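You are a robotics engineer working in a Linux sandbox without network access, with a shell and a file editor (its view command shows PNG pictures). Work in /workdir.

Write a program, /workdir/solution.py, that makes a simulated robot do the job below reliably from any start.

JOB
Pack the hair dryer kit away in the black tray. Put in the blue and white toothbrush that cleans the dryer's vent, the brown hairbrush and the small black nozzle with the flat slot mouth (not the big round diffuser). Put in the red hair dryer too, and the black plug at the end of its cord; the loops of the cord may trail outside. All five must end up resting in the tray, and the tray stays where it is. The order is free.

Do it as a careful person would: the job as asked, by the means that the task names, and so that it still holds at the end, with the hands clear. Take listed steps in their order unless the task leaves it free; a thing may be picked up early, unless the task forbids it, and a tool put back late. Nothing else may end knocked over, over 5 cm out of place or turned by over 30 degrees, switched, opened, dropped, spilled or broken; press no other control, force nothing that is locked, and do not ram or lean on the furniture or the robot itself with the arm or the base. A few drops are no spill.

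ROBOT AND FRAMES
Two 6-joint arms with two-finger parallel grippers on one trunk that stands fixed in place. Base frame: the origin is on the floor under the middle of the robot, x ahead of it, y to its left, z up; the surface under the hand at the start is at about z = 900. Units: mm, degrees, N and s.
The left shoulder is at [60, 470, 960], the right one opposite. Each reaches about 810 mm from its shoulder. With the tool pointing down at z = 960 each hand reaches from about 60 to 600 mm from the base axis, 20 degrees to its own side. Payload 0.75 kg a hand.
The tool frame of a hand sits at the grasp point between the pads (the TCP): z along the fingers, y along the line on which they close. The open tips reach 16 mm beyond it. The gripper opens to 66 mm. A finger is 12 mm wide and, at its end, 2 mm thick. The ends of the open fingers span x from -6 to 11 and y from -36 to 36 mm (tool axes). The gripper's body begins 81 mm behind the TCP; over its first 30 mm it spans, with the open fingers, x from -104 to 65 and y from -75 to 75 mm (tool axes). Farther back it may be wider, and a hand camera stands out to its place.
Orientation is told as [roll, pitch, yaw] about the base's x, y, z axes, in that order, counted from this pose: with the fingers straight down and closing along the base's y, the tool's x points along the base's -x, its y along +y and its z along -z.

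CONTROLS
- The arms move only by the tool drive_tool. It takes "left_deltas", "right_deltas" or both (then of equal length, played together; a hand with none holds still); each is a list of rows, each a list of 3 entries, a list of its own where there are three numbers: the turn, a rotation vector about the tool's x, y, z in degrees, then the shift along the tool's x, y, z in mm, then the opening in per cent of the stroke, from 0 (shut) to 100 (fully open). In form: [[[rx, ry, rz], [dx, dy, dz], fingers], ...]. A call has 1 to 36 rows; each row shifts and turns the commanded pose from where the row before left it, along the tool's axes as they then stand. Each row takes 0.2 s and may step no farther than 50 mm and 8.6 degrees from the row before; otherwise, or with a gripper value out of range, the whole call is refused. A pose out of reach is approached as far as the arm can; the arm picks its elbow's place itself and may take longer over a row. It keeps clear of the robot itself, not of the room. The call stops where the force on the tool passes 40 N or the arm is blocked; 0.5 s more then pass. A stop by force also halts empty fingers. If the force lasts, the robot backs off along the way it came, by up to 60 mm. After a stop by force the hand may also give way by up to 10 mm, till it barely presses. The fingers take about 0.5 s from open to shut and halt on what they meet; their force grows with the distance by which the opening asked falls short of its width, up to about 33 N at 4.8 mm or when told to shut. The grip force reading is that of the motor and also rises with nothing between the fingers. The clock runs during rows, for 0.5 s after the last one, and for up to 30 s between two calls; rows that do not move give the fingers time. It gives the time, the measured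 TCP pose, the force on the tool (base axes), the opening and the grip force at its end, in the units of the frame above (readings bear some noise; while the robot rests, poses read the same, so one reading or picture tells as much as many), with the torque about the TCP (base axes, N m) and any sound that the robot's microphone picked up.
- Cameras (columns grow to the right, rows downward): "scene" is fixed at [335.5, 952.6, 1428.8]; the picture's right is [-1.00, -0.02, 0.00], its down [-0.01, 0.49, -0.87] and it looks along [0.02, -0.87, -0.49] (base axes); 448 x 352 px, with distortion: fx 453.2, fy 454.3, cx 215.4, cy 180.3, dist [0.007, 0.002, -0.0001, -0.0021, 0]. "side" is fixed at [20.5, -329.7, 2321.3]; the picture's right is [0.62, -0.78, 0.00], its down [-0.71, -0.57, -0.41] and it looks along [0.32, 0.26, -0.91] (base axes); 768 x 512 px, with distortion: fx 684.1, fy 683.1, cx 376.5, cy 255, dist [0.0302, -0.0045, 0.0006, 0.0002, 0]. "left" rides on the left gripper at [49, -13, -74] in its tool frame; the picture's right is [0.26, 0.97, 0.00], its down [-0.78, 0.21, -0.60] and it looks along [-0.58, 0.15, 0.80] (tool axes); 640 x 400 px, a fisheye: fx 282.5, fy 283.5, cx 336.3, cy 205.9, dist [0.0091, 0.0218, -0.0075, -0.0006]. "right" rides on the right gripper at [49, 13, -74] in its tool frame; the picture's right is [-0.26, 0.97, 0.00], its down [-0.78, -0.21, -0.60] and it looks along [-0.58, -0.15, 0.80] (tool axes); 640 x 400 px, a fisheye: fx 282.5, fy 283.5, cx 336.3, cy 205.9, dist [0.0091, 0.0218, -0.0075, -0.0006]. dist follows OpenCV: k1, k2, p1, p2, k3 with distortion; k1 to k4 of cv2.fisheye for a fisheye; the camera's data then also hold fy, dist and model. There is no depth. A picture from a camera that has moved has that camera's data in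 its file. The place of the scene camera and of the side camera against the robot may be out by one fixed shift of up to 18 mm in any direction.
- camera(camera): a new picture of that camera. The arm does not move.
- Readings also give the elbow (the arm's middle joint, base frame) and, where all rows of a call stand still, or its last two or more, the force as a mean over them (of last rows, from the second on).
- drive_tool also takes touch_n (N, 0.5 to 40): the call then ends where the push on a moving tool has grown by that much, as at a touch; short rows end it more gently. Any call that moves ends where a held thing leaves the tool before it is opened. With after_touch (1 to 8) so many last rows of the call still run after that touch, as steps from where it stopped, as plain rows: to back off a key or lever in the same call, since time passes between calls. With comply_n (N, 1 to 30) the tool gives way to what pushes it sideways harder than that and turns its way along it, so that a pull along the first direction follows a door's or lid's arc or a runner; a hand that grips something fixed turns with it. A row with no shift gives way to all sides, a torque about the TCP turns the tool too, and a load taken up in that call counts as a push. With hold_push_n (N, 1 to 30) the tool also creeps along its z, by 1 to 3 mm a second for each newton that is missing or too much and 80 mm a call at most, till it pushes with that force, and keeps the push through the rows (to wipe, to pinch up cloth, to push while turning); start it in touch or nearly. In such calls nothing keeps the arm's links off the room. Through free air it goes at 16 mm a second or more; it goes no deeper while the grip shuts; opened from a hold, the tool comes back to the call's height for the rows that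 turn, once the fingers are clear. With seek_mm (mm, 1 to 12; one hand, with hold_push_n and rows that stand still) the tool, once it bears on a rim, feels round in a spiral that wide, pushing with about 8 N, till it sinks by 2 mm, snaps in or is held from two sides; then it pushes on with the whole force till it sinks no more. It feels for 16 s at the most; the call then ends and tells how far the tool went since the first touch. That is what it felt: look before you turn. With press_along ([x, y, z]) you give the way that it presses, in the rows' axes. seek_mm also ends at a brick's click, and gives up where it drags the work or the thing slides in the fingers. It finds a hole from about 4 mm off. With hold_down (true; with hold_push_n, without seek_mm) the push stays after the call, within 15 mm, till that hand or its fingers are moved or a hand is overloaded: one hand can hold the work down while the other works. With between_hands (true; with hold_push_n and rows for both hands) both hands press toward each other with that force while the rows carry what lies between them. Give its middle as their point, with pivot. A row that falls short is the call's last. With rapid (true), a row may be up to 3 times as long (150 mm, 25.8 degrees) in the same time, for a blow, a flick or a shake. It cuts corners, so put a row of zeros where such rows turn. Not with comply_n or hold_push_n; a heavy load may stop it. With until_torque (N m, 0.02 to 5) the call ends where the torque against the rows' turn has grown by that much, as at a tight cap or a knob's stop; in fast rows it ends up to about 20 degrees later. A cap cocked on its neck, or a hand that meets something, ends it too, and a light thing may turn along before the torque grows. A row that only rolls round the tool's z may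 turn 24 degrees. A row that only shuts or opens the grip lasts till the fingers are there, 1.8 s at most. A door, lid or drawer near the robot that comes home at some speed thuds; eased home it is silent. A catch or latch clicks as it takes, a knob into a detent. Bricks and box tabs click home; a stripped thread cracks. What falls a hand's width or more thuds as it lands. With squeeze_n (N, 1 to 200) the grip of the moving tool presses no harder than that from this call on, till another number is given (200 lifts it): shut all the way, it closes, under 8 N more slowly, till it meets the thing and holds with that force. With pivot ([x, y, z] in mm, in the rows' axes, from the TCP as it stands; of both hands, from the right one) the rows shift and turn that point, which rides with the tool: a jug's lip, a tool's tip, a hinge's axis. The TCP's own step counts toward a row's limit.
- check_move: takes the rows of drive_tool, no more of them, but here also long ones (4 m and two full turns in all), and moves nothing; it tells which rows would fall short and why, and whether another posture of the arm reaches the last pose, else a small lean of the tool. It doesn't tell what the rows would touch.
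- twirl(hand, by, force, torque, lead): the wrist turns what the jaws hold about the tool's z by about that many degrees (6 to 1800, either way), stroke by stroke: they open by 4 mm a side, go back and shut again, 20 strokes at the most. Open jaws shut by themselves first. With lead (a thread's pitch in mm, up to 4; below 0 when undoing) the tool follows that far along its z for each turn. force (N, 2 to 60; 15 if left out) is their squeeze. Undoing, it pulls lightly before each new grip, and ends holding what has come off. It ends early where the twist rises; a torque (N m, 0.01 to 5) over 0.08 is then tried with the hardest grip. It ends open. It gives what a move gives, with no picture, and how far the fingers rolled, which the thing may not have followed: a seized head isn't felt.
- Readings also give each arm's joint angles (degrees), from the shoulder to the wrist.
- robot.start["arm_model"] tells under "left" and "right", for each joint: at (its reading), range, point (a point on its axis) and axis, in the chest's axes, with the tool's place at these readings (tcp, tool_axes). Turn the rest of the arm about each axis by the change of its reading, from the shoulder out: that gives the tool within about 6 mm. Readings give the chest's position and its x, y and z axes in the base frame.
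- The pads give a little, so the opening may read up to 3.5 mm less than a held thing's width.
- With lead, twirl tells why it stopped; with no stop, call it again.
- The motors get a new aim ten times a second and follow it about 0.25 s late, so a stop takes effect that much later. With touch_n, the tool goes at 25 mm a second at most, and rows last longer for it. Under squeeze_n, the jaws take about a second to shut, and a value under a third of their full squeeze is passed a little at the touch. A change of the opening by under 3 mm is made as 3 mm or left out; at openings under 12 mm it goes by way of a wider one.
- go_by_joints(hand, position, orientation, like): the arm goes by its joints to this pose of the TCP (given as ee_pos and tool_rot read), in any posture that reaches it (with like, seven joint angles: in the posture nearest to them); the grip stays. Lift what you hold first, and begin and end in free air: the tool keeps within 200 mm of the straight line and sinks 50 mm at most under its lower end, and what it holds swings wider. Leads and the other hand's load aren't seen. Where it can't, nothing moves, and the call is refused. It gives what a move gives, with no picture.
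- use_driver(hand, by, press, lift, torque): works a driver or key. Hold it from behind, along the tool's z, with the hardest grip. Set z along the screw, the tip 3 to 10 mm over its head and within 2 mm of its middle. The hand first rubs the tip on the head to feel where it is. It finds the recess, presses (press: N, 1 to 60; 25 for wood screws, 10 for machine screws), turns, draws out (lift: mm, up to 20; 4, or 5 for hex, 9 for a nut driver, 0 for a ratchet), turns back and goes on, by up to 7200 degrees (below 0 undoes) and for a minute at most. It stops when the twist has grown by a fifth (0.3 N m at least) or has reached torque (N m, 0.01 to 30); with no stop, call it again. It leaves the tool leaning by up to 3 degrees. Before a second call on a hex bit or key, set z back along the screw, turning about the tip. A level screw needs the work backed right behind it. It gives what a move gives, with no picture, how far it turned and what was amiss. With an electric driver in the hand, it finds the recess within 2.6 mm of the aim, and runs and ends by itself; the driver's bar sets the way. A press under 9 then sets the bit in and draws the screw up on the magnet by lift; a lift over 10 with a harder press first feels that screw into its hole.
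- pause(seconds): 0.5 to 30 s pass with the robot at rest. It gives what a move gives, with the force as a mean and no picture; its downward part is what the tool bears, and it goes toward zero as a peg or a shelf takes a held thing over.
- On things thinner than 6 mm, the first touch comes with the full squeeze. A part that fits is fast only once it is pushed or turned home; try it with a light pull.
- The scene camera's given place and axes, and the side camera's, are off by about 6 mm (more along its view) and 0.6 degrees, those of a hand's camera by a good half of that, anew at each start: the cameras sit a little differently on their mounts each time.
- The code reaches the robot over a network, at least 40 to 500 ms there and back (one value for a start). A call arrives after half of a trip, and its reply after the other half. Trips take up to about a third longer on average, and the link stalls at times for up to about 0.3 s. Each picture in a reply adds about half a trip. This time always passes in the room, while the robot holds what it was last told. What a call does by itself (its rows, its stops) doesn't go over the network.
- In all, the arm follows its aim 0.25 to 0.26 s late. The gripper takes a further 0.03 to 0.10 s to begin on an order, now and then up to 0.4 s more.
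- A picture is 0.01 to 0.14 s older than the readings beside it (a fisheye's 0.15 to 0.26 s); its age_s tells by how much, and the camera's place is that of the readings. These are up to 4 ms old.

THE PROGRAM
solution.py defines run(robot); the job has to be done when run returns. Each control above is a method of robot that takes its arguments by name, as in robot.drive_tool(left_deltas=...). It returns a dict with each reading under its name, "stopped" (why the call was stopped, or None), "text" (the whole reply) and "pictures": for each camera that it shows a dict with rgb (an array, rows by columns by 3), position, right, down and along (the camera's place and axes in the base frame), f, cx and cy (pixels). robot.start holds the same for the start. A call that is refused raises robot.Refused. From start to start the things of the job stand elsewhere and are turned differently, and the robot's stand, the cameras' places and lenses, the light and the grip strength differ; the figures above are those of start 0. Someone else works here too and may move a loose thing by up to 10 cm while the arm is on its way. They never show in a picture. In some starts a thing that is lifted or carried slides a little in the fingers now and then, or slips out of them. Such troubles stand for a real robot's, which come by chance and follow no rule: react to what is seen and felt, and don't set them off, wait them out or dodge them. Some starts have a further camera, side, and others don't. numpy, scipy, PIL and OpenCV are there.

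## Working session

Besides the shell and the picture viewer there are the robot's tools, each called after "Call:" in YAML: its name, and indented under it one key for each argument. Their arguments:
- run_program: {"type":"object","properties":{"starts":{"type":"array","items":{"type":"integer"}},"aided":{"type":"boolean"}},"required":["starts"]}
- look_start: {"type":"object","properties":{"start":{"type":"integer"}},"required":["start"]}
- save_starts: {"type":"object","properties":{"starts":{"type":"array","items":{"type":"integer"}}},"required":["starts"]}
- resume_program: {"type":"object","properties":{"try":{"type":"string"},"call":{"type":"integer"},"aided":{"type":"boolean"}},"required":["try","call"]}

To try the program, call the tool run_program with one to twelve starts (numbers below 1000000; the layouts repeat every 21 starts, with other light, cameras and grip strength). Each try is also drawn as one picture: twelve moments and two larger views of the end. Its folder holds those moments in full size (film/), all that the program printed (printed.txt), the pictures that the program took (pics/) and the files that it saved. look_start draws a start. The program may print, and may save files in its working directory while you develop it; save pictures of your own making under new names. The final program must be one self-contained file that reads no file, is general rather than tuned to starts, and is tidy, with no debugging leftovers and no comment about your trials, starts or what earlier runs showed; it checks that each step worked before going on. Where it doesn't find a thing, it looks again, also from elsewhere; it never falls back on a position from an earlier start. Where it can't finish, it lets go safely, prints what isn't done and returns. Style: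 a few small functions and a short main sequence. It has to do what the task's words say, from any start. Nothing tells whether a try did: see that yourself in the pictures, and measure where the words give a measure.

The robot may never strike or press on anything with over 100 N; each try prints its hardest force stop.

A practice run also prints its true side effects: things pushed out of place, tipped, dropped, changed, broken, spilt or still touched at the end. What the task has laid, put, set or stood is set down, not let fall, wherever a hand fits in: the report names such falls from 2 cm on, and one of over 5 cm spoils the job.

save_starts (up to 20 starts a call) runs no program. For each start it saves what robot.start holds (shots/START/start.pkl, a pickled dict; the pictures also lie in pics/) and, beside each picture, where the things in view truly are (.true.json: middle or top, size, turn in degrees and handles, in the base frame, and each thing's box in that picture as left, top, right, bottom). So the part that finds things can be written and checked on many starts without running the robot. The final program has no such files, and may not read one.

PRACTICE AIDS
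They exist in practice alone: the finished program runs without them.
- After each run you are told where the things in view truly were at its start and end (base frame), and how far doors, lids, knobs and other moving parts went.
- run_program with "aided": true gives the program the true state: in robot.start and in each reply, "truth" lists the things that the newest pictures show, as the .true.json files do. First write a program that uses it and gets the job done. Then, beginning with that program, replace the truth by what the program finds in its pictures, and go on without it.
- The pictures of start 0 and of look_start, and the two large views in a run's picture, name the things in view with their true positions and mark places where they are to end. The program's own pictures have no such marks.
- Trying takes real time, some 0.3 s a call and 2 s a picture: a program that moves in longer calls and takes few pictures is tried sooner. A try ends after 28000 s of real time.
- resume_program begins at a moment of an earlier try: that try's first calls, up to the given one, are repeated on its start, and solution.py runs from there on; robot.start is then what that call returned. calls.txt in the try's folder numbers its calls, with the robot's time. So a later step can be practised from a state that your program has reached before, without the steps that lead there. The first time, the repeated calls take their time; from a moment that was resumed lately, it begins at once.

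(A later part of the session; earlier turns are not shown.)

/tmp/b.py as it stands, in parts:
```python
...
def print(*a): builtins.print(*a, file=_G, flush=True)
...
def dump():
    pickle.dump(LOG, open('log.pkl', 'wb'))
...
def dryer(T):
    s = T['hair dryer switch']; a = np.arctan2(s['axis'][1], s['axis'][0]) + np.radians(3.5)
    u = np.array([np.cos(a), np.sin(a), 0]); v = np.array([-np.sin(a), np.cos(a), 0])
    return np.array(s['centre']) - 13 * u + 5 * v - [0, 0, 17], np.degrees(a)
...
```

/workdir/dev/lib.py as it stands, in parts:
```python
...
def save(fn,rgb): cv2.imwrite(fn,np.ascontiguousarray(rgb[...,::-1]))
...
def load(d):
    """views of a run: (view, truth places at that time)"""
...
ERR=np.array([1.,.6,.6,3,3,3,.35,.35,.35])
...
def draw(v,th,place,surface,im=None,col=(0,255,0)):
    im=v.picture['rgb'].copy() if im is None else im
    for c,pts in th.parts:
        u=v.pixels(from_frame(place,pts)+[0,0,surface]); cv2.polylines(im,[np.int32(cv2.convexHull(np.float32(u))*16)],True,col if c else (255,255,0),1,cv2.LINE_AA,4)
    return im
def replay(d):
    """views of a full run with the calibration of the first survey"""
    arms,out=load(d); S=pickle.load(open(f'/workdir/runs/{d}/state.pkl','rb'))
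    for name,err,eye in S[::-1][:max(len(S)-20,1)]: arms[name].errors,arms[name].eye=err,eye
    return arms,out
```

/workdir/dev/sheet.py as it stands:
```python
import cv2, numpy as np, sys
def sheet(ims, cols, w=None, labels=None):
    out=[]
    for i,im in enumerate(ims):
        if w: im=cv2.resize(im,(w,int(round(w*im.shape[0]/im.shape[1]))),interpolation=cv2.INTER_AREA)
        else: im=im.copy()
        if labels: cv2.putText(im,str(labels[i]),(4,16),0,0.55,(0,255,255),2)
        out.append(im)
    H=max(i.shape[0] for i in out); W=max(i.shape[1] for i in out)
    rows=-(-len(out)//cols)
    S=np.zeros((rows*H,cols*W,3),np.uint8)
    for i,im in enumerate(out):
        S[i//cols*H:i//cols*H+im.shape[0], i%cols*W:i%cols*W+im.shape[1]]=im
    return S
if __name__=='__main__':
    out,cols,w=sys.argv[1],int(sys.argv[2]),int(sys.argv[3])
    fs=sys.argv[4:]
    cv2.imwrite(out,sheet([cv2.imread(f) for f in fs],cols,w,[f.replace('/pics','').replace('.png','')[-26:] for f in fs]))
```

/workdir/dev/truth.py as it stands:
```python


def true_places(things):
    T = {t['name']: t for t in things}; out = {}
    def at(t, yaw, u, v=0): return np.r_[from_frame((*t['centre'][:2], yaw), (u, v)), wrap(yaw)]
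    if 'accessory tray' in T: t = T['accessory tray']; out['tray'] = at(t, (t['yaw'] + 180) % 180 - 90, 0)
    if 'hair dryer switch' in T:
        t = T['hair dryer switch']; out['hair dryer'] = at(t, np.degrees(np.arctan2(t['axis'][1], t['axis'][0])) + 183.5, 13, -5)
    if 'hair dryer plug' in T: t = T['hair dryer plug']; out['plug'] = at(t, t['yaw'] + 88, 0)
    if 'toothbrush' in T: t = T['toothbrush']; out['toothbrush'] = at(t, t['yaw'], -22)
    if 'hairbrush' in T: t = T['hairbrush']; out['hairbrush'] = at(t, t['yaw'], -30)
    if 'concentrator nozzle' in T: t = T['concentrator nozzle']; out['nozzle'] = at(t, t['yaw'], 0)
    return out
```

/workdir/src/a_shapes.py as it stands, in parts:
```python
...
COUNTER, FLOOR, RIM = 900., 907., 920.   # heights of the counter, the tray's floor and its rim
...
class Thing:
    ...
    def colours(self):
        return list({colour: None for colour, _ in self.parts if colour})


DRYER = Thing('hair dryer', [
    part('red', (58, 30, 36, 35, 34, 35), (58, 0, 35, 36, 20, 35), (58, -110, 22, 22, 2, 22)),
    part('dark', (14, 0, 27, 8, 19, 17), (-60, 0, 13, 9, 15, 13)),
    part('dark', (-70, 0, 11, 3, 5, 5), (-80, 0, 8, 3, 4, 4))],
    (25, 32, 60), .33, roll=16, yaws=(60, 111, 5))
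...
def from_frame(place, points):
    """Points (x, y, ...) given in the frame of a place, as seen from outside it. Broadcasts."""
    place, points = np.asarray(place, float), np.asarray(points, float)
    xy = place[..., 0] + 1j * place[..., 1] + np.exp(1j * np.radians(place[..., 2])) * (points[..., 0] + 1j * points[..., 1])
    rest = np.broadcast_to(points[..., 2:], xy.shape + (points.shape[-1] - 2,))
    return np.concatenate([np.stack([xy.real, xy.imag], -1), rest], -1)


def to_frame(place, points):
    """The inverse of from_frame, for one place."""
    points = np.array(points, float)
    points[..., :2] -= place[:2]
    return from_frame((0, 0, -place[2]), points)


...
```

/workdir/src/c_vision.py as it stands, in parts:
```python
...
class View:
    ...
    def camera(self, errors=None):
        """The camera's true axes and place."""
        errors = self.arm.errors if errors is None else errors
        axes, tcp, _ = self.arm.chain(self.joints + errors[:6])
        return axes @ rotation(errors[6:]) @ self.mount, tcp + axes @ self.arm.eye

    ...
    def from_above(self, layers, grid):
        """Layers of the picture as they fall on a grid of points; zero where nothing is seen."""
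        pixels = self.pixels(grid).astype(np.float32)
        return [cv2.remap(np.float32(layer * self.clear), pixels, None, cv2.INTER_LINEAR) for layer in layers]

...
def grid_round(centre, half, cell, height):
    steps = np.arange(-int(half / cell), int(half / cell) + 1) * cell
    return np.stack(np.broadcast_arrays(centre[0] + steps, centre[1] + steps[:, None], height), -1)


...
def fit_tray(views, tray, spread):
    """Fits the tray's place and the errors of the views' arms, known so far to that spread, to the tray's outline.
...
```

View /workdir/v/a.png

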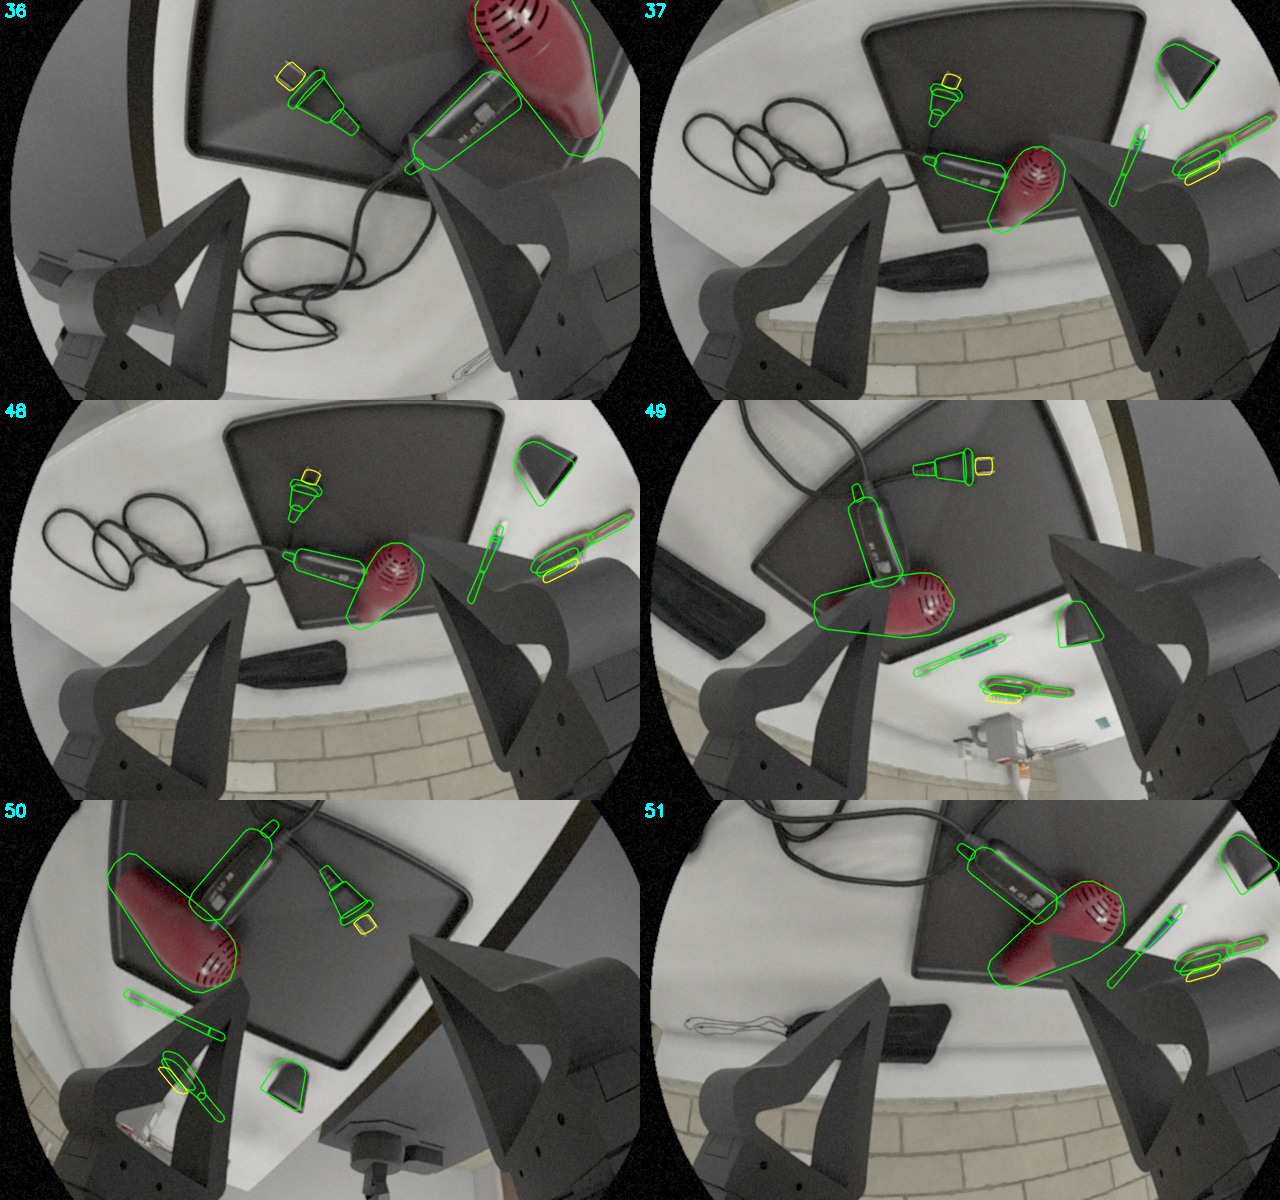

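```bash
cd /workdir; cat > dev/r2.py <<'EOF'
from lib import *
d=sys.argv[1]; arms,out=replay(d); ids=list(map(int,sys.argv[2:]))
ims=[]
for i in ids:
    v,P=out[i]
    g=grid_round(P['tray'],210,1,FLOOR+8)
    L,=v.from_above([v.light],g)
    im=np.uint8(np.clip(L/.35,0,1)*255)[::-1,::-1].T[...,None].repeat(3,2)
    ims.append(np.ascontiguousarray(im))
save('/workdir/v/a.png',sheet(ims,3,None,ids))
EOF
cd dev; export OMP_NUM_THREADS=1; python r2.py 011_start2 36 37 48 49 50 51 53 54 55; grep -n "note nozzle\|note plug\|PLAN" ../runs/011_start6/trace.txt | head -30;  grep -n "look" ../runs/011_start6/trace.txt | sed -n 30,60p
```

```text
5:   note nozzle 0.84 [370. 343.   4.] 0.84 [ 370.  343. -176.] 0.56 [160. 524.   0.] TRUE [372. 344.   4.]
6:   note plug 0.82 [ 427.  -40. -178.] 0.52 [ 525. -202.   10.] 0.48 [546. 253. -14.] TRUE [ 426.  -40. -180.]
7:PLAN hair dryer right 38.8 grasp [ 0.  29.8  0.  35.  16. ] goal [479.   39.3  64.8] [-40.  -90.   64.8]
38:PLAN hair dryer left 14.7 grasp [  0.   28.1 180.   10.   16. ] goal [509.2  99.2  64.8] [-10.  -30.   64.8]
42:PLAN hair dryer left 18.6 grasp [  0.   28.7 180.   15.   16. ] goal [509.2  99.2  64.8] [-10.  -30.   64.8]
65:PLAN hair dryer left 12.7 grasp [  0.   28.7 180.   15.   16. ] goal [499.2  99.2  69.8] [-20.  -30.   69.8]
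69:PLAN plug left 16.1 grasp [  0.  23. 180.  20. -12.] goal [429.1  69.4 129.8] [-90.  -60.  129.8]
71:   note plug 0.52 [496.   8.  14.] 0.52 [488. -54. -62.] 0.44 [512.   5. 170.] TRUE [ 345.  -43. -159.]
97:   note nozzle 0.83 [370. 344.   4.] 0.83 [ 370.  344. -176.] 0.55 [156. 527.   0.] TRUE [372. 344.   4.]
98:   note plug 0.83 [ 346.  -42. -158.] 0.66 [ 470. -156. -148.] 0.50 [ 468. -158.   40.] TRUE [ 345.  -43. -159.]
99:PLAN plug left 6.3 grasp [  0.   21.9 180.   10.  -12. ] goal [439.   69.7 129.9] [-80.  -60.  129.9]
101:   note plug 0.87 [ 344.  -42. -158.] 0.46 [362.   6. 168.] 0.40 [334. -44.  22.] TRUE [ 345.  -43. -159.]
103:   note plug 0.85 [ 344.  -42. -158.] 0.55 [368.   5.  16.] 0.37 [336. -43.  24.] TRUE [ 345.  -43. -159.]
124:   note plug 0.69 [422.  42. 154.] 0.41 [442.  51. -10.] 0.37 [353.   0. 170.] TRUE [420.  43. 159.]
125:PLAN hairbrush left 15.8 grasp [-40.   20.7   0.    5.    4. ] goal [529.2 219.6 349.9] [ 10.   90.  349.9]
156:PLAN toothbrush left 4.8 grasp [ 0. 15.  0.  0.  0.] goal [429.1 169.7 279.9] [-90.   40.  279.9]
182:PLAN nozzle left 3.4 grasp [  0.   22.1 180.   10.    4. ] goal [389.1 109.7 149.9] [-130.   -20.   149.9]
184:   note nozzle 0.76 [378. 346.   0.] 0.76 [ 378.  346. -180.] 0.19 [426. 246. 130.] TRUE [372. 344.   4.]
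186:   note nozzle 0.79 [378. 347.   6.] 0.79 [ 378.  347. -174.] 0.13 [426. 248. 144.] TRUE [372. 344.   4.]
211:   note nozzle 0.49 [398. 103. 118.] 0.49 [398. 103. -60.] 0.19 [343.  50. -88.] TRUE [405. 104. 150.]
218:   note plug TRUE [420.  43. 159.]
221:   note nozzle 0.48 [406. 107. 148.] 0.47 [406. 107. -30.] TRUE [405. 104. 150.]
246:   note nozzle 0.57 [156. 527.   0.] 0.57 [ 156.  527. -180.] 0.54 [ 152. -525.    0.] TRUE [405. 104. 150.]
247:   note plug 0.65 [ 470. -170. -156.] 0.61 [532. 244.  -2.] 0.59 [532. 244.  -2.] TRUE [420.  43. 159.]
248:PLAN plug right 17.1 grasp [  0.   22.2 180.   30.    8. ] goal [398.3  40.2 179.9] [-120.   -90.   179.9]
250:   note plug 0.56 [ 466. -172. -152.] 0.55 [ 438. -180.   12.] TRUE [420.  43. 159.]
276:   note nozzle 0.57 [ 158.  526. -180.] 0.56 [158. 525.   0.] 0.54 [ 152. -524.    0.] TRUE [405. 104. 150.]
277:   note plug 0.65 [ 470. -170. -158.] 0.60 [532. 244.  -2.] 0.60 [534. 244.  -2.] TRUE [420.  43. 159.]
278:PLAN plug right 16.6 grasp [  0.   22.2 180.   30.    8. ] goal [398.3  40.1 179.9] [-120.   -90.   179.9]
280:   note plug 0.57 [ 468. -170. -154.] 0.56 [ 438. -180.   12.] TRUE [420.  43. 159.]
91:   look 49 call 197 left [ 471.1  249.8 1093.1  -30.3   25.3   -0.3]
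92:   look 50 call 200 left [ 442.1  161.1 1090.5   50.     0.4  -10.1]
100:   look 51 call 203 left [ 319.4  -27.9 1024.5   21.8   10.5  -11.8]
102:   look 52 call 206 left [329.2 -35.4 981.7  21.9  10.3 -11.7]
121:   look 53 call 228 left [ 445.3   98.  1024.3  -49.9    9.6  -11.9]
122:   look 54 call 231 left [ 347.2  148.7 1114.1  -10.1   20.4   -0.2]
126:   look 55 call 235 left [ 507.5  449.6 1020.7  151.8    4.5    5.2]
128:   look 56 call 238 left [500.2 448.8 983.1 150.1   5.7   4.3]
152:   look 57 call 265 left [ 480.7  221.3 1028.4  -10.3    5.3    4.6]
153:   look 58 call 268 left [ 348.1  150.  1107.5   -9.8   20.5    0.5]
157:   look 59 call 271 left [ 560.3  345.4 1023.3  -14.1   -0.3   -1.2]
159:   look 60 call 274 left [558.9 347.4 976.  -13.8  -0.6  -0.2]
178:   look 61 call 296 left [ 427.6  168.6 1026.2  -80.6   -0.5   -0.2]
179:   look 62 call 299 left [ 347.7  150.2 1111.5   -9.9   20.6    0.1]
183:   look 63 call 302 left [ 388.3  352.5 1025.3 -175.7   10.2    5. ]
185:   look 64 call 305 left [ 387.9  350.3  985.9 -179.9   10.1    4.3]
208:   look 65 call 331 left [ 369.8  113.1 1023.1  -30.1    9.7    4. ]
209:   look 66 call 334 left [ 349.8  150.8 1112.4   -9.9   20.3   -0.2]
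212:   look 67 call 337 left [ 347.6  150.6 1110.5   -9.9   20.     0.1]
213:   look 68 call 340 left [ 451.4  177.9 1091.   -75.2   12.7   -0.2]
214:   look 69 call 343 left [ 438.5  210.7 1076.5 -129.8    0.2    9.3]
215:   look 70 call 346 left [ 478.3  259.6 1091.   -30.    25.1   -0.3]
222:   look 71 call 349 left [ 246.9  382.  1172.3   -0.1    6.2   -0.5]
223:   look 72 call 352 left [ 299.6  380.  1169.8    0.1   27.8   -0.1]
224:   look 73 call 355 left [ 450.2  368.8 1120.7   -0.3   32.     0.1]
225:   look 74 call 358 left [ 401.7  259.7 1118.9   90.     0.    -0.1]
226:   look 75 call 361 left [ 329.8  149.2 1116.8   -9.8   14.8    0.4]
227:   look 76 call 365 right [ 247.1 -380.  1168.3    0.1    4.9   -0.5]
228:   look 77 call 368 right [ 300.4 -378.7 1167.8    0.3   27.8   -0.1]
229:   look 78 call 371 right [ 451.6 -371.9 1122.6   -0.2   31.8    0.2]
230:   look 79 call 374 right [ 399.4 -258.5 1119.6  -90.     0.3    0.3]
```

View /workdir/v/a.png

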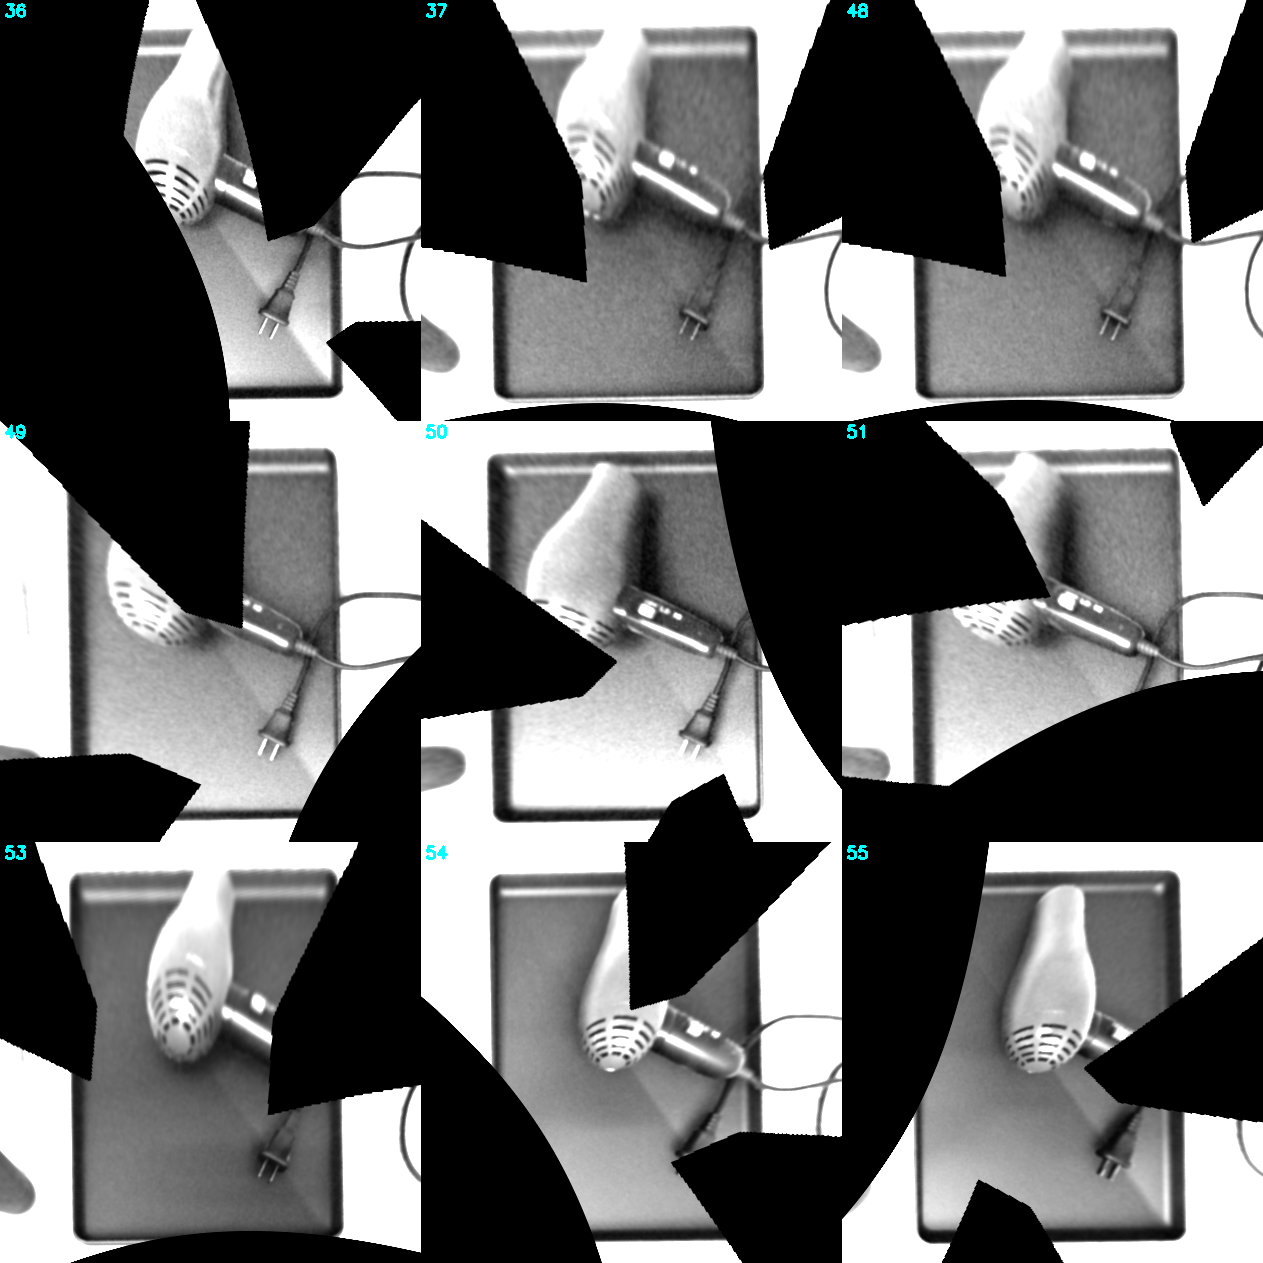

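```bash
cd /workdir/dev; export OMP_NUM_THREADS=1; python r2.py 011_start6 53 65 66 67 68 69 70 81 82; cat fit3.py | head -60
```

```text
import sys; sys.path.insert(0,'dev')
from fit2 import *
out=pickle.load(open('dev/fit2.pkl','rb'))
for s,h in ((0,'left'),(2,'left'),(6,'left'),(5,'right'),(6,'right')):
        V,T=views(f'runs/004_start{s}',h); t=T['accessory tray']; ok=valid(h,V[0][1]); X=out[s,h]; g0=np.array([250,-650,1.5,913.])
        print(s,h,X[:6].round(1))
        for v in V:
            g=v[1]['rgb'].mean(2); d=np.zeros(12); pr=np.r_[.3,.3,.3,2,2,2,[.01]*6]
            for span,sc in ((15,4),(10,2),(6,1.5),(5,1)):
                R,c=pose(v,X[:12]+d); P,N,w=model2(t,T,c,g0); E,n,good=edges(g,ok,v[1],R,c,P,N,span); good&=w
                r=least_squares(lambda d:np.r_[((project(v[1],P[good],*pose(v,X[:12]+d))-E[good])*n[good]).sum(1),d/pr],d,loss='cauchy',f_scale=sc,x_scale=pr); d=r.x
            print('   q',np.round(v[2][h+'_joint angles'])[J],'off',(X[:6]+d[:6]).round(1),'med',np.median(abs(r.fun)).round(2),good.sum(),'rot',v[2][h+'_tool_rot'])
```

View /workdir/v/a.png

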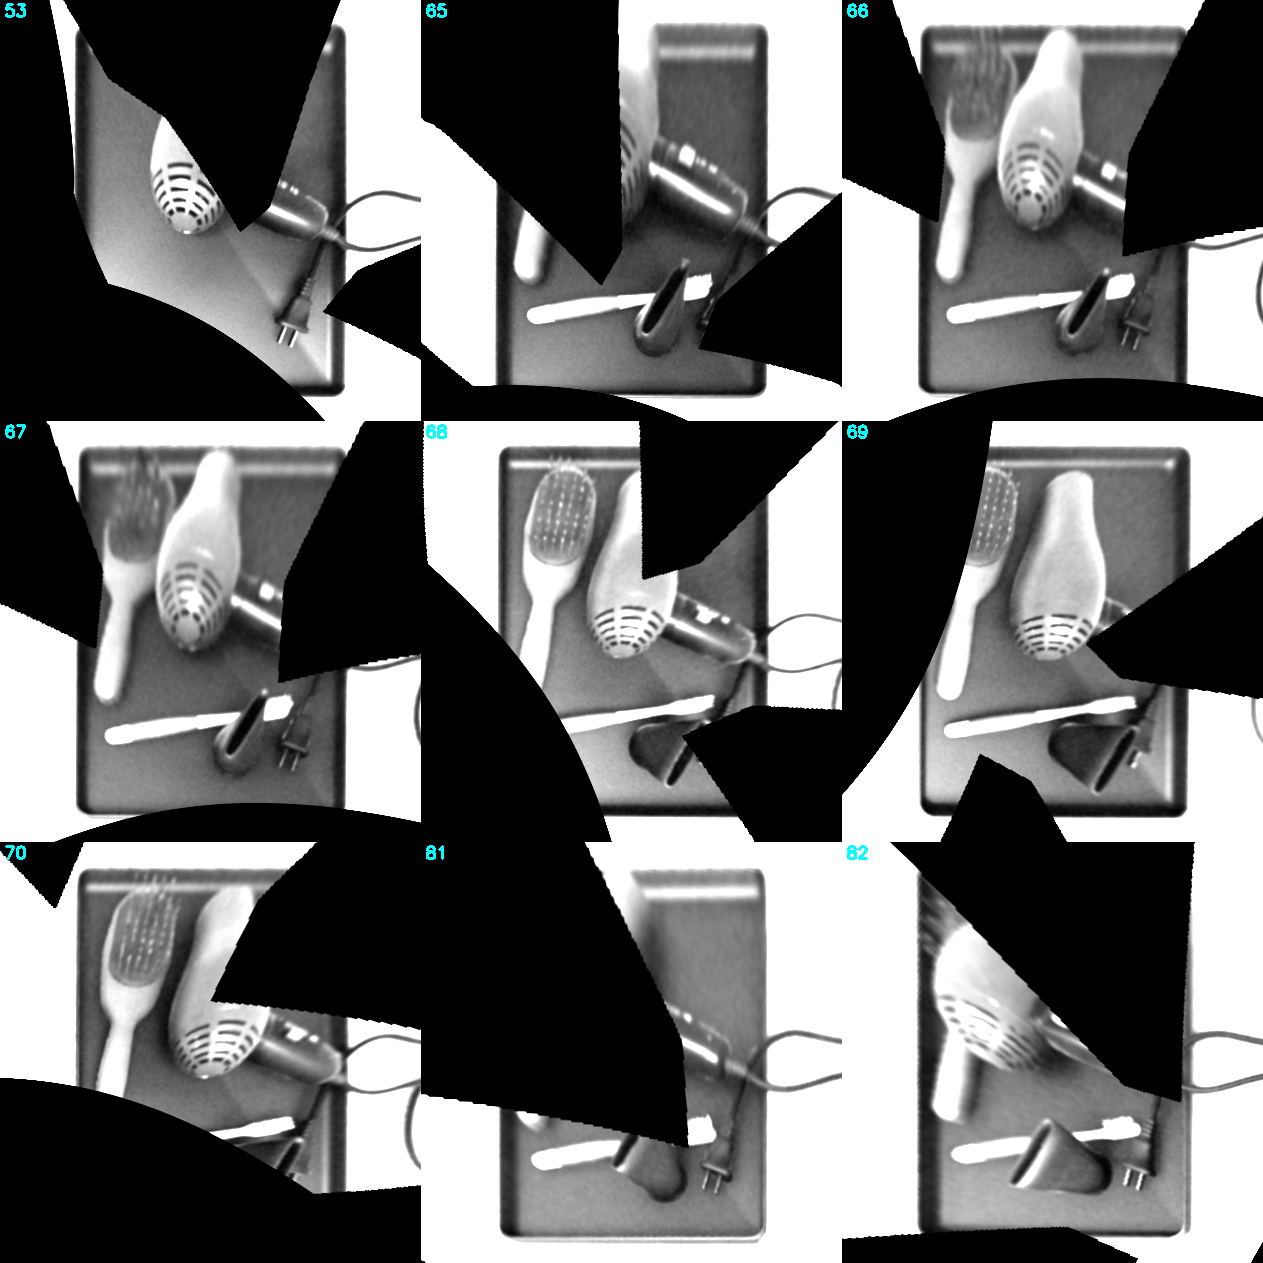

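```bash
cd /workdir/dev; cat c1.py | head -40; cat s2.py; python - <<'EOF'
import json,glob
for f in glob.glob('/workdir/shots/0/pics/*side.true.json'):
    for t in json.load(open(f))['things']:
        if 'dryer' in t['name'] or 'nozzle' in t['name'] or 'brush' in t['name']: print(t)
EOF
```

```text
from lib import *
from multiprocessing import Pool
def one(d):
    arms,V=load(d); P=V[0][1]; L=[v for v,_ in V if v.arm.name=='left'][:8]; R=[v for v,_ in V if v.arm.name=='right'][:6]
    ok=place_camera(L),place_camera(R)
    t0=time.time(); t=spot_tray(L+R); txt=f'{d} {ok} true {P["tray"]} spot {t-P["tray"]}'
    t,n=fit_tray(L+R,t,ERR); txt+=f' both {t-P["tray"]} {[int(x) for x in n]} t{time.time()-t0:.0f}\n'
    for a in arms.values(): txt+=f'     {a.errors} {a.eye}\n'
    ims=[]
    for v in L+R:
        im=v.picture['rgb'].copy(); rays=v.tray_border(t)[0]; m=outline_miss(v,rays,t,None)
        ax,eye=v.camera()
        for u,k in zip(v.pixels(eye+rays@ax.T*100),m): cv2.circle(im,tuple(map(int,u)),2,(0,255,0) if abs(k)<1 else (255,160,0) if 0<k<5 else (0,160,255) if -5<k<0 else (255,0,0),-1)
        ims.append(im)
    save(f'/workdir/v/cal{d[-3:]}.png',sheet(ims,4,400))
    return txt,(d,t,{n:(a.errors,a.eye) for n,a in arms.items()})
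if __name__=='__main__':
    R=Pool(2).map(one,sorted(x[14:] for x in glob.glob('/workdir/runs/010_*'))); print(''.join(r[0] for r in R)); pickle.dump({r[1][0]:r[1][1:] for r in R},open('/workdir/dev/cal.pkl','wb'))
from lib import *
from multiprocessing import Pool
CAL=pickle.load(open('cal.pkl','rb'))
def one(d):
    arms,V=load(d); t,C=CAL[d]; txt=''; ims={}
    for n,a in arms.items(): a.errors,a.eye=C[n]
    for n,ths,k in(('left',KIT[2:],8),('right',KIT[:2],6)):
        H=[x for x in V if x[0].arm.name==n][k:]
        for i,th in enumerate(ths):
            if len(H)<2*i+2: continue
            txt+=f'{d[-3:]} {th.name:10s}'
            for v,P in H[2*i:2*i+2]:
                f=locate(th,[v],t,P[th.name],60); txt+=f' | {dif(f.place,P[th.name],th)} {f.score:.2f}'
                ims.setdefault(th.name,[]).append(draw(v,th,f.place,900)[:300,170:520])
            txt+='\n'
    return txt,ims
if __name__=='__main__':
    R=Pool(2).map(one,sorted(CAL)); print(''.join(sorted(''.join(r[0] for r in R).splitlines(True),key=lambda l:l[4:12])))
    save('/workdir/v/hov.png',sheet([im for th in KIT for r in R[1:3]+R[4:5] for im in r[1][th.name]],6,330))
{'name': 'toothbrush', 'centre': [550.0, 330.0, 908.0], 'size': [190.0, 15.0, 17.0], 'yaw': -18.0, 'tilt': 0, 'foot_top_z': [900.0, 917.0], 'handles': [[514.0, 342.0, 904.0]], 'box': [263, 161, 333, 204]}
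{'name': 'hairbrush', 'centre': [342.0, 440.0, 920.0], 'size': [234.0, 68.0, 40.0], 'yaw': -12.0, 'tilt': 3, 'foot_top_z': [898.0, 942.0], 'handles': [[273.0, 454.0, 909.0]], 'box': [158, 188, 247, 250]}
{'name': 'concentrator nozzle', 'centre': [373.0, 330.0, 928.0], 'size': [64.0, 48.0, 56.0], 'yaw': -122.0, 'tilt': 0, 'foot_top_z': [900.0, 956.0], 'box': [236, 214, 258, 246]}
{'name': 'hair dryer plug', 'centre': [376.0, -40.0, 909.0], 'size': [34.0, 18.0, 69.0], 'yaw': 92.0, 'tilt': 93, 'foot_top_z': [898.0, 919.0]}
{'name': 'hair dryer', 'centre': [600.0, -336.0, 921.0], 'size': [174.0, 72.0, 162.0], 'yaw': 130.0, 'tilt': 98, 'foot_top_z': [855.0, 987.0], 'box': [505, 291, 593, 369]}
{'name': 'hair dryer cord', 'centre': [441.0, -216.0, 905.0], 'corners': [[585.0, -236.0, 909.0], [410.0, -39.0, 907.0], [323.0, -349.0, 903.0], [460.0, -358.0, 903.0]], 'top_z': 910.0, 'box': [384, 292, 523, 445]}
{'name': 'hair dryer switch', 'centre': [620.0, -301.0, 942.0], 'handles': [[620.0, -301.0, 943.0]], 'moves': 'slides', 'axis': [-0.48, 0.86, -0.2], 'now': 0.0, 'shut_open': [0.0, 22.0], 'box': [541, 309, 547, 314]}
```

```bash
cd /workdir/dev; cat > d1.py <<'EOF'
from lib import *
from multiprocessing import Pool
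CAL=pickle.load(open('cal.pkl','rb'))
def border(v,mask):
    m=np.uint8(mask&v.clear); 
    b=(cv2.dilate(m,np.ones((3,3)))>m)&(cv2.erode(np.uint8(v.clear),np.ones((7,7)))>0)
    r,c=np.nonzero(b); return np.c_[c,r].astype(float)
def one(d):
    if d in CAL:
        arms,V=load(d); t,C=CAL[d]
        for n,a in arms.items(): a.errors,a.eye=C[n]
    else: arms,V=replay(d); V=V[:28]
    out=[]; P0=V[0][1]['hair dryer']
    for i,(v,P) in enumerate(V):
        if np.abs(P['hair dryer']-P0).max()>3: continue
        red=cv2.morphologyEx(np.uint8((v.colours['red']>0)&v.clear),cv2.MORPH_CLOSE,np.ones((9,9)))
        n,lab,st,_=cv2.connectedComponentsWithStats(red)
        if n<2: continue
        k=1+st[1:,4].argmax()
        if st[k,4]<900: continue
        m=lab==k
        B=border(v,m); br=v.light[B[:,1].astype(int),B[:,0].astype(int)]
        near=cv2.dilate(np.float32(v.light),np.ones((7,7)))[B[:,1].astype(int),B[:,0].astype(int)]
        dark=cv2.morphologyEx(np.uint8(v.light<.55),cv2.MORPH_CLOSE,np.ones((3,3)))>0
        H=border(v,dark); 
        ax,eye=v.camera()
        out.append(dict(d=d,i=i,P=P0,B=B[near>.7][::2]-0,H=H,ax=ax,eye=eye,c=v.centre,f=v.focal,lens=v.lens,rgb=v.picture['rgb'],area=st[k,4]))
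    return out
if __name__=='__main__':
    R=sum(Pool(2).map(one,sorted(CAL)+['011_start2','011_start6']),[])
    pickle.dump(R,open('/tmp/dryer.pkl','wb')); print(len(R),[(r['d'][-3:],r['i'],r['area']) for r in R])
EOF
export OMP_NUM_THREADS=1; python d1.py | sed 's/np.int32//g'
cat > d2.py <<'EOF'
from lib import *
R=pickle.load(open('/tmp/dryer.pkl','rb')); runs=sorted({r['d'] for r in R})
ball=np.array([[np.cos(a)*np.cos(e),np.sin(a)*np.cos(e),np.sin(e)] for a in np.radians(range(0,360,30)) for e in np.radians(range(-90,91,45))])
def px(r,p):
    rays=(p-r['eye'])@r['ax']; ac=np.linalg.norm(rays[:,:2],axis=1,keepdims=True); an=np.arctan2(ac,rays[:,2:])
    return r['c']+r['f']*rays[:,:2]/ac*an*np.polyval(r['lens'],an**2)
def sd(u,B):
    e=ConvexHull(u).equations; return (B@e[:,:2].T+e[:,2]).max(1)
def pts(E): return np.vstack([e[:3]+ball*e[3:] for e in np.reshape(E,(-1,6))])
E0=np.array([(58,30,36,35,34,35),(58,0,35,36,20,35),(66,-105,22,20,3,20),(14,0,27,8,19,17),(-60,0,13,9,15,13)],float)
def place(r,x): return r['P']+np.r_[x[30:].reshape(-1,3)[runs.index(r['d'])]]
for r in R:
    u=px(r,from_frame(r['P'],pts(E0[3:]))+[0,0,900]); ub=px(r,from_frame(r['P'],pts(E0[:3]))+[0,0,900]); uc=px(r,from_frame(r['P'],pts([(-74,0,11,8,8,8)]))+[0,0,900])
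    H=r['H']; r['H']=H[(np.abs(sd(u,H))<12)&(sd(ub,H)>6)&(sd(uc,H)>3)][::2]
def res(x):
    E=x[:30].reshape(5,6); o=[]
    for r in R:
        p=place(r,x); w=200/np.sqrt(r['area'])/4
        o.append((sd(px(r,from_frame(p,pts(E[:3]))+[0,0,900]),r['B'])-.5)*w)
        if len(r['H']): o.append((sd(px(r,from_frame(p,pts(E[3:]))+[0,0,900]),r['H'])-.5)*w)
    pr=(E-E0)/6; pr[3:,1]*=60; pr[3,0]*=20; pr[4,0]*=20
    return np.r_[np.concatenate(o),pr.ravel(),x[30:]/3]
x=np.r_[E0.ravel(),np.zeros(3*len(runs))]
print(np.median(abs(res(x))))
s=least_squares(res,x,loss='soft_l1',f_scale=1,max_nfev=12,diff_step=None,x_scale=1.); x=s.x
print(np.median(abs(s.fun))); print(x[:30].reshape(5,6)); print(x[30:].reshape(-1,3))
ims=[]
for r in sorted(R,key=lambda r:-r['area'])[:60:4]:
    im=r['rgb'].copy(); E=x[:30].reshape(5,6)
    for e in E[:3],E[3:]:
        u=px(r,from_frame(place(r,x),pts(e))+[0,0,900]); cv2.polylines(im,[np.int32(cv2.convexHull(np.float32(u))*16)],True,(0,255,0),1,cv2.LINE_AA,4)
    ims.append(im[:300])
save('/workdir/v/a.png',sheet(ims,3,480))
EOF
time python d2.py
```

```text
65 [('105', 1, (1223)), ('105', 14, (5003)), ('105', 15, (1753)), ('105', 18, (1057)), ('105', 20, (10909)), ('105', 21, (13514)), ('108', 14, (5460)), ('108', 15, (4352)), ('108', 16, (1345)), ('108', 20, (10640)), ('108', 21, (12325)), ('109', 1, (1022)), ('109', 14, (5615)), ('109', 15, (1707)), ('109', 20, (9783)), ('109', 21, (11616)), ('113', 1, (1179)), ('113', 3, (911)), ('113', 14, (4781)), ('113', 15, (1496)), ('113', 20, (8715)), ('113', 21, (10357)), ('114', 1, (1026)), ('114', 14, (5300)), ('114', 15, (1921)), ('114', 20, (9763)), ('114', 21, (11248)), ('116', 1, (1157)), ('116', 14, (4146)), ('121', 1, (947)), ('121', 14, (5779)), ('121', 15, (4096)), ('121', 16, (1614)), ('121',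 18, (1401)), ('121', 20, (10140)), ('121', 21, (12221)), ('123', 1, (1240)), ('123', 14, (6176)), ('123', 15, (2339)), ('123', 16, (977)), ('123', 20, (11358)), ('123', 21, (14402)), ('rt2', 5, (1972)), ('rt2', 6, (2285)), ('rt2', 7, (4667)), ('rt2', 10, (1016)), ('rt2', 14, (1799)), ('rt2', 16, (1105)), ('rt2', 20, (8114)), ('rt2', 21, (10375)), ('rt2', 22, (9861)), ('rt2', 23, (10654)), ('rt2', 24, (9669)), ('rt2', 25, (6697)), ('rt2', 26, (8141)), ('rt2', 27, (10096)), ('rt6', 5, (1716)), ('rt6', 6, (1950)), ('rt6', 7, (4074)), ('rt6', 8, (1362)), ('rt6', 13, (3122)), ('rt6', 14, (2060)), ('rt6', 16, (1176)), ('rt6', 20, (8127)), ('rt6', 21, (10694))]
3.3370051612805725
1.6536314528141016
[[  47.3   32.6   56.9   24.    19.2    8.1]
 [  61.6    7.4   49.3   15.5   17.4   19.3]
 [  67.8 -104.7   24.5   15.4    0.    15.1]
 [  25.7   -1.2   23.7   12.    21.5   26.7]
 [ -62.5    1.5   17.1    2.2   13.8   30.3]]
[[  2.2 -12.1  -2.5]
 [  3.9  -1.1   2.4]
 [ -1.5  -1.7  -2.9]
 [ -1.    8.6   4.2]
 [ -1.6   6.8   4.8]
 [  5.3  -7.4  -2.4]
 [ -1.4  -1.1  -3.5]
 [  1.7   1.4   2.9]
 [ -0.7   4.8   2.8]
 [ -0.   -1.6  -2.5]]
real	0m9.194s
user	0m9.023s
sys	0m0.123s
```

View /workdir/v/a.png

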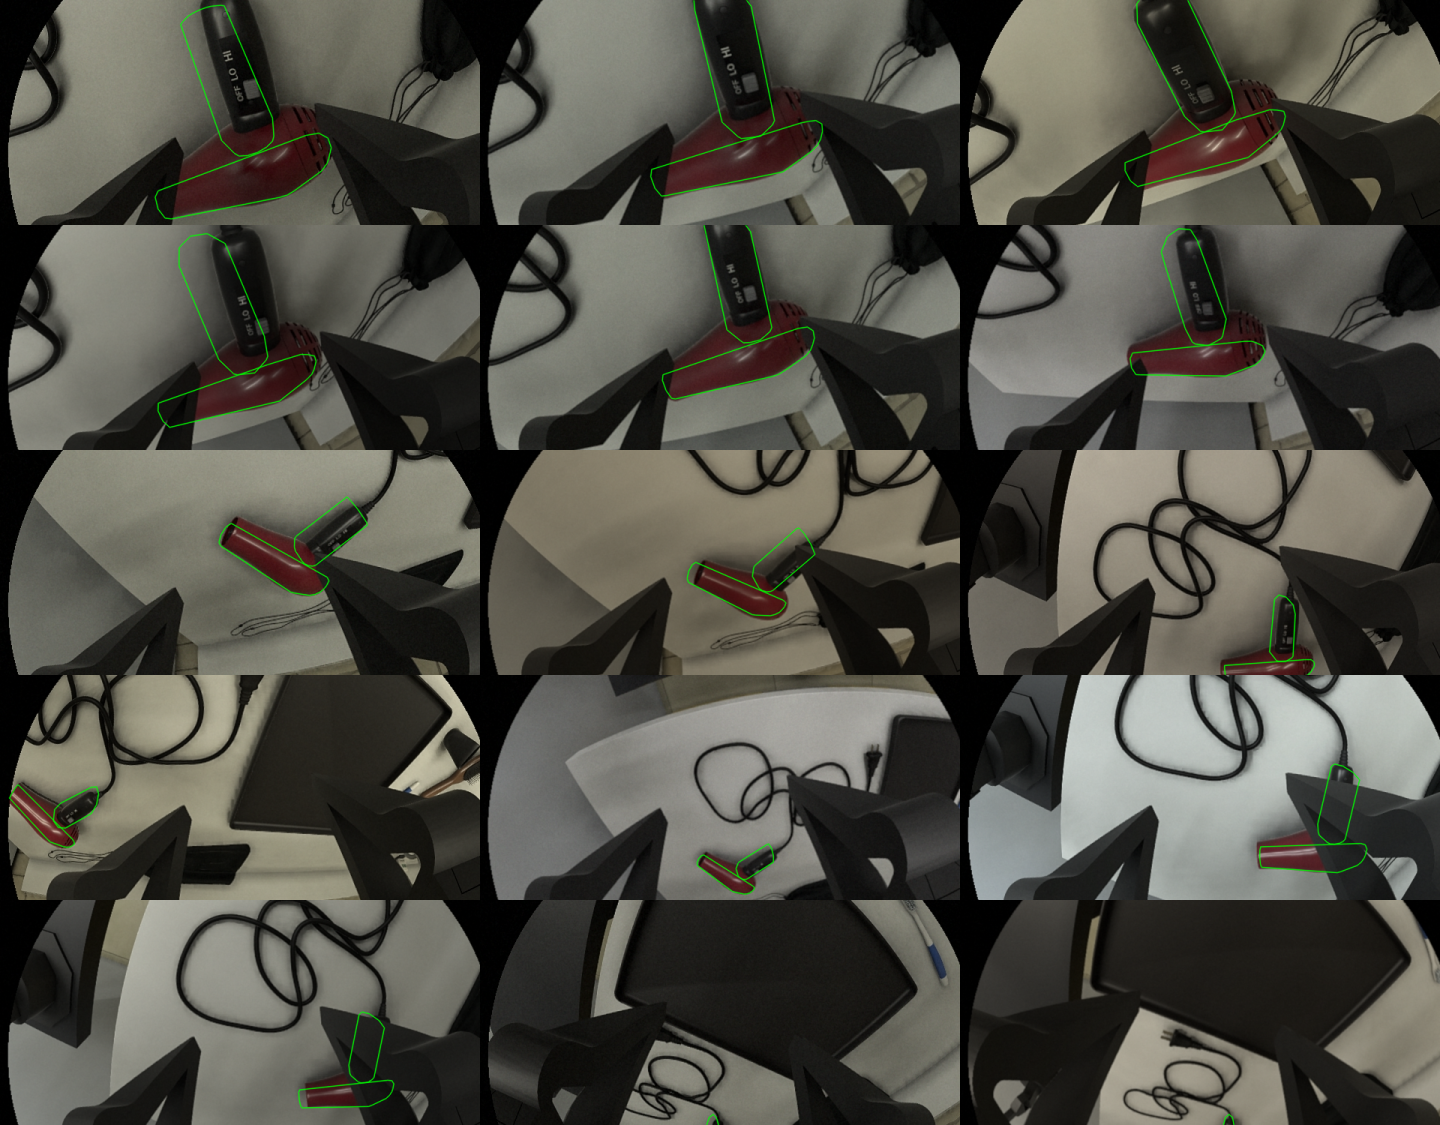

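```bash
cd /workdir/dev; cat > d3.py <<'EOF'
from lib import *
ims=[]
for d,rng in ('011_start6',range(67,110)),('011_start2',range(38,79)):
    arms,V=replay(d); P=V[rng[0]][1]; pl=P['hair dryer'].copy()
    t,n=fit_tray([v for v,_ in V[:20]],P['tray'],ERR/1e3); pl=np.r_[from_frame(t,to_frame(P['tray'],pl[:2])),pl[2]+t[2]-P['tray'][2]]; print(t,pl)
    X,Y,Z=np.meshgrid(np.arange(-100,121,2.),np.arange(-130,91,2.),np.arange(0,91,2.),indexing='ij')
    G=from_frame(pl,np.stack([X,Y,Z+907],-1)); num=den=0
    for i in rng:
        v=V[i][0]
        if np.linalg.norm(v.camera()[1][:2]-pl[:2])>330: continue
        red=cv2.morphologyEx(np.uint8(v.colours['red']>-.3),cv2.MORPH_CLOSE,np.ones((9,9)))
        s,r=v.from_above([1,red],G.reshape(111,-1,3)); num=num+r; den=den+s
    p=(num/(den+.5)).reshape(X.shape)
    for ax in 2,0,1:
        im=np.uint8(np.clip((p.max(ax)-.5)*2,0,1)*255)[...,None].repeat(3,2); im=cv2.resize(im,None,fx=4,fy=4,interpolation=cv2.INTER_NEAREST)
        for c,pts in DRYER.parts:
            q=(pts-[-100,-130,0])*2+2; q=np.delete(q,ax,1)[:,::-1]
            cv2.polylines(im,[np.int32(cv2.convexHull(np.float32(q)))],True,(0,255,0),1)
        for k in range(0,444,40): im[k+2,::4]=(255,0,0); 
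        for k in range(20 if ax==2 else 0,im.shape[1],40): im[::4,k+2]=(255,0,0)
        ims.append(im)
save('/workdir/v/a.png',sheet(ims,3))
EOF
export OMP_NUM_THREADS=1; python d3.py
```

```text
[519.3 129.2  -0.2] [528.1  95.8  70.9]
[465.   35.    0.9] [483.8   3.6  70.2]
```

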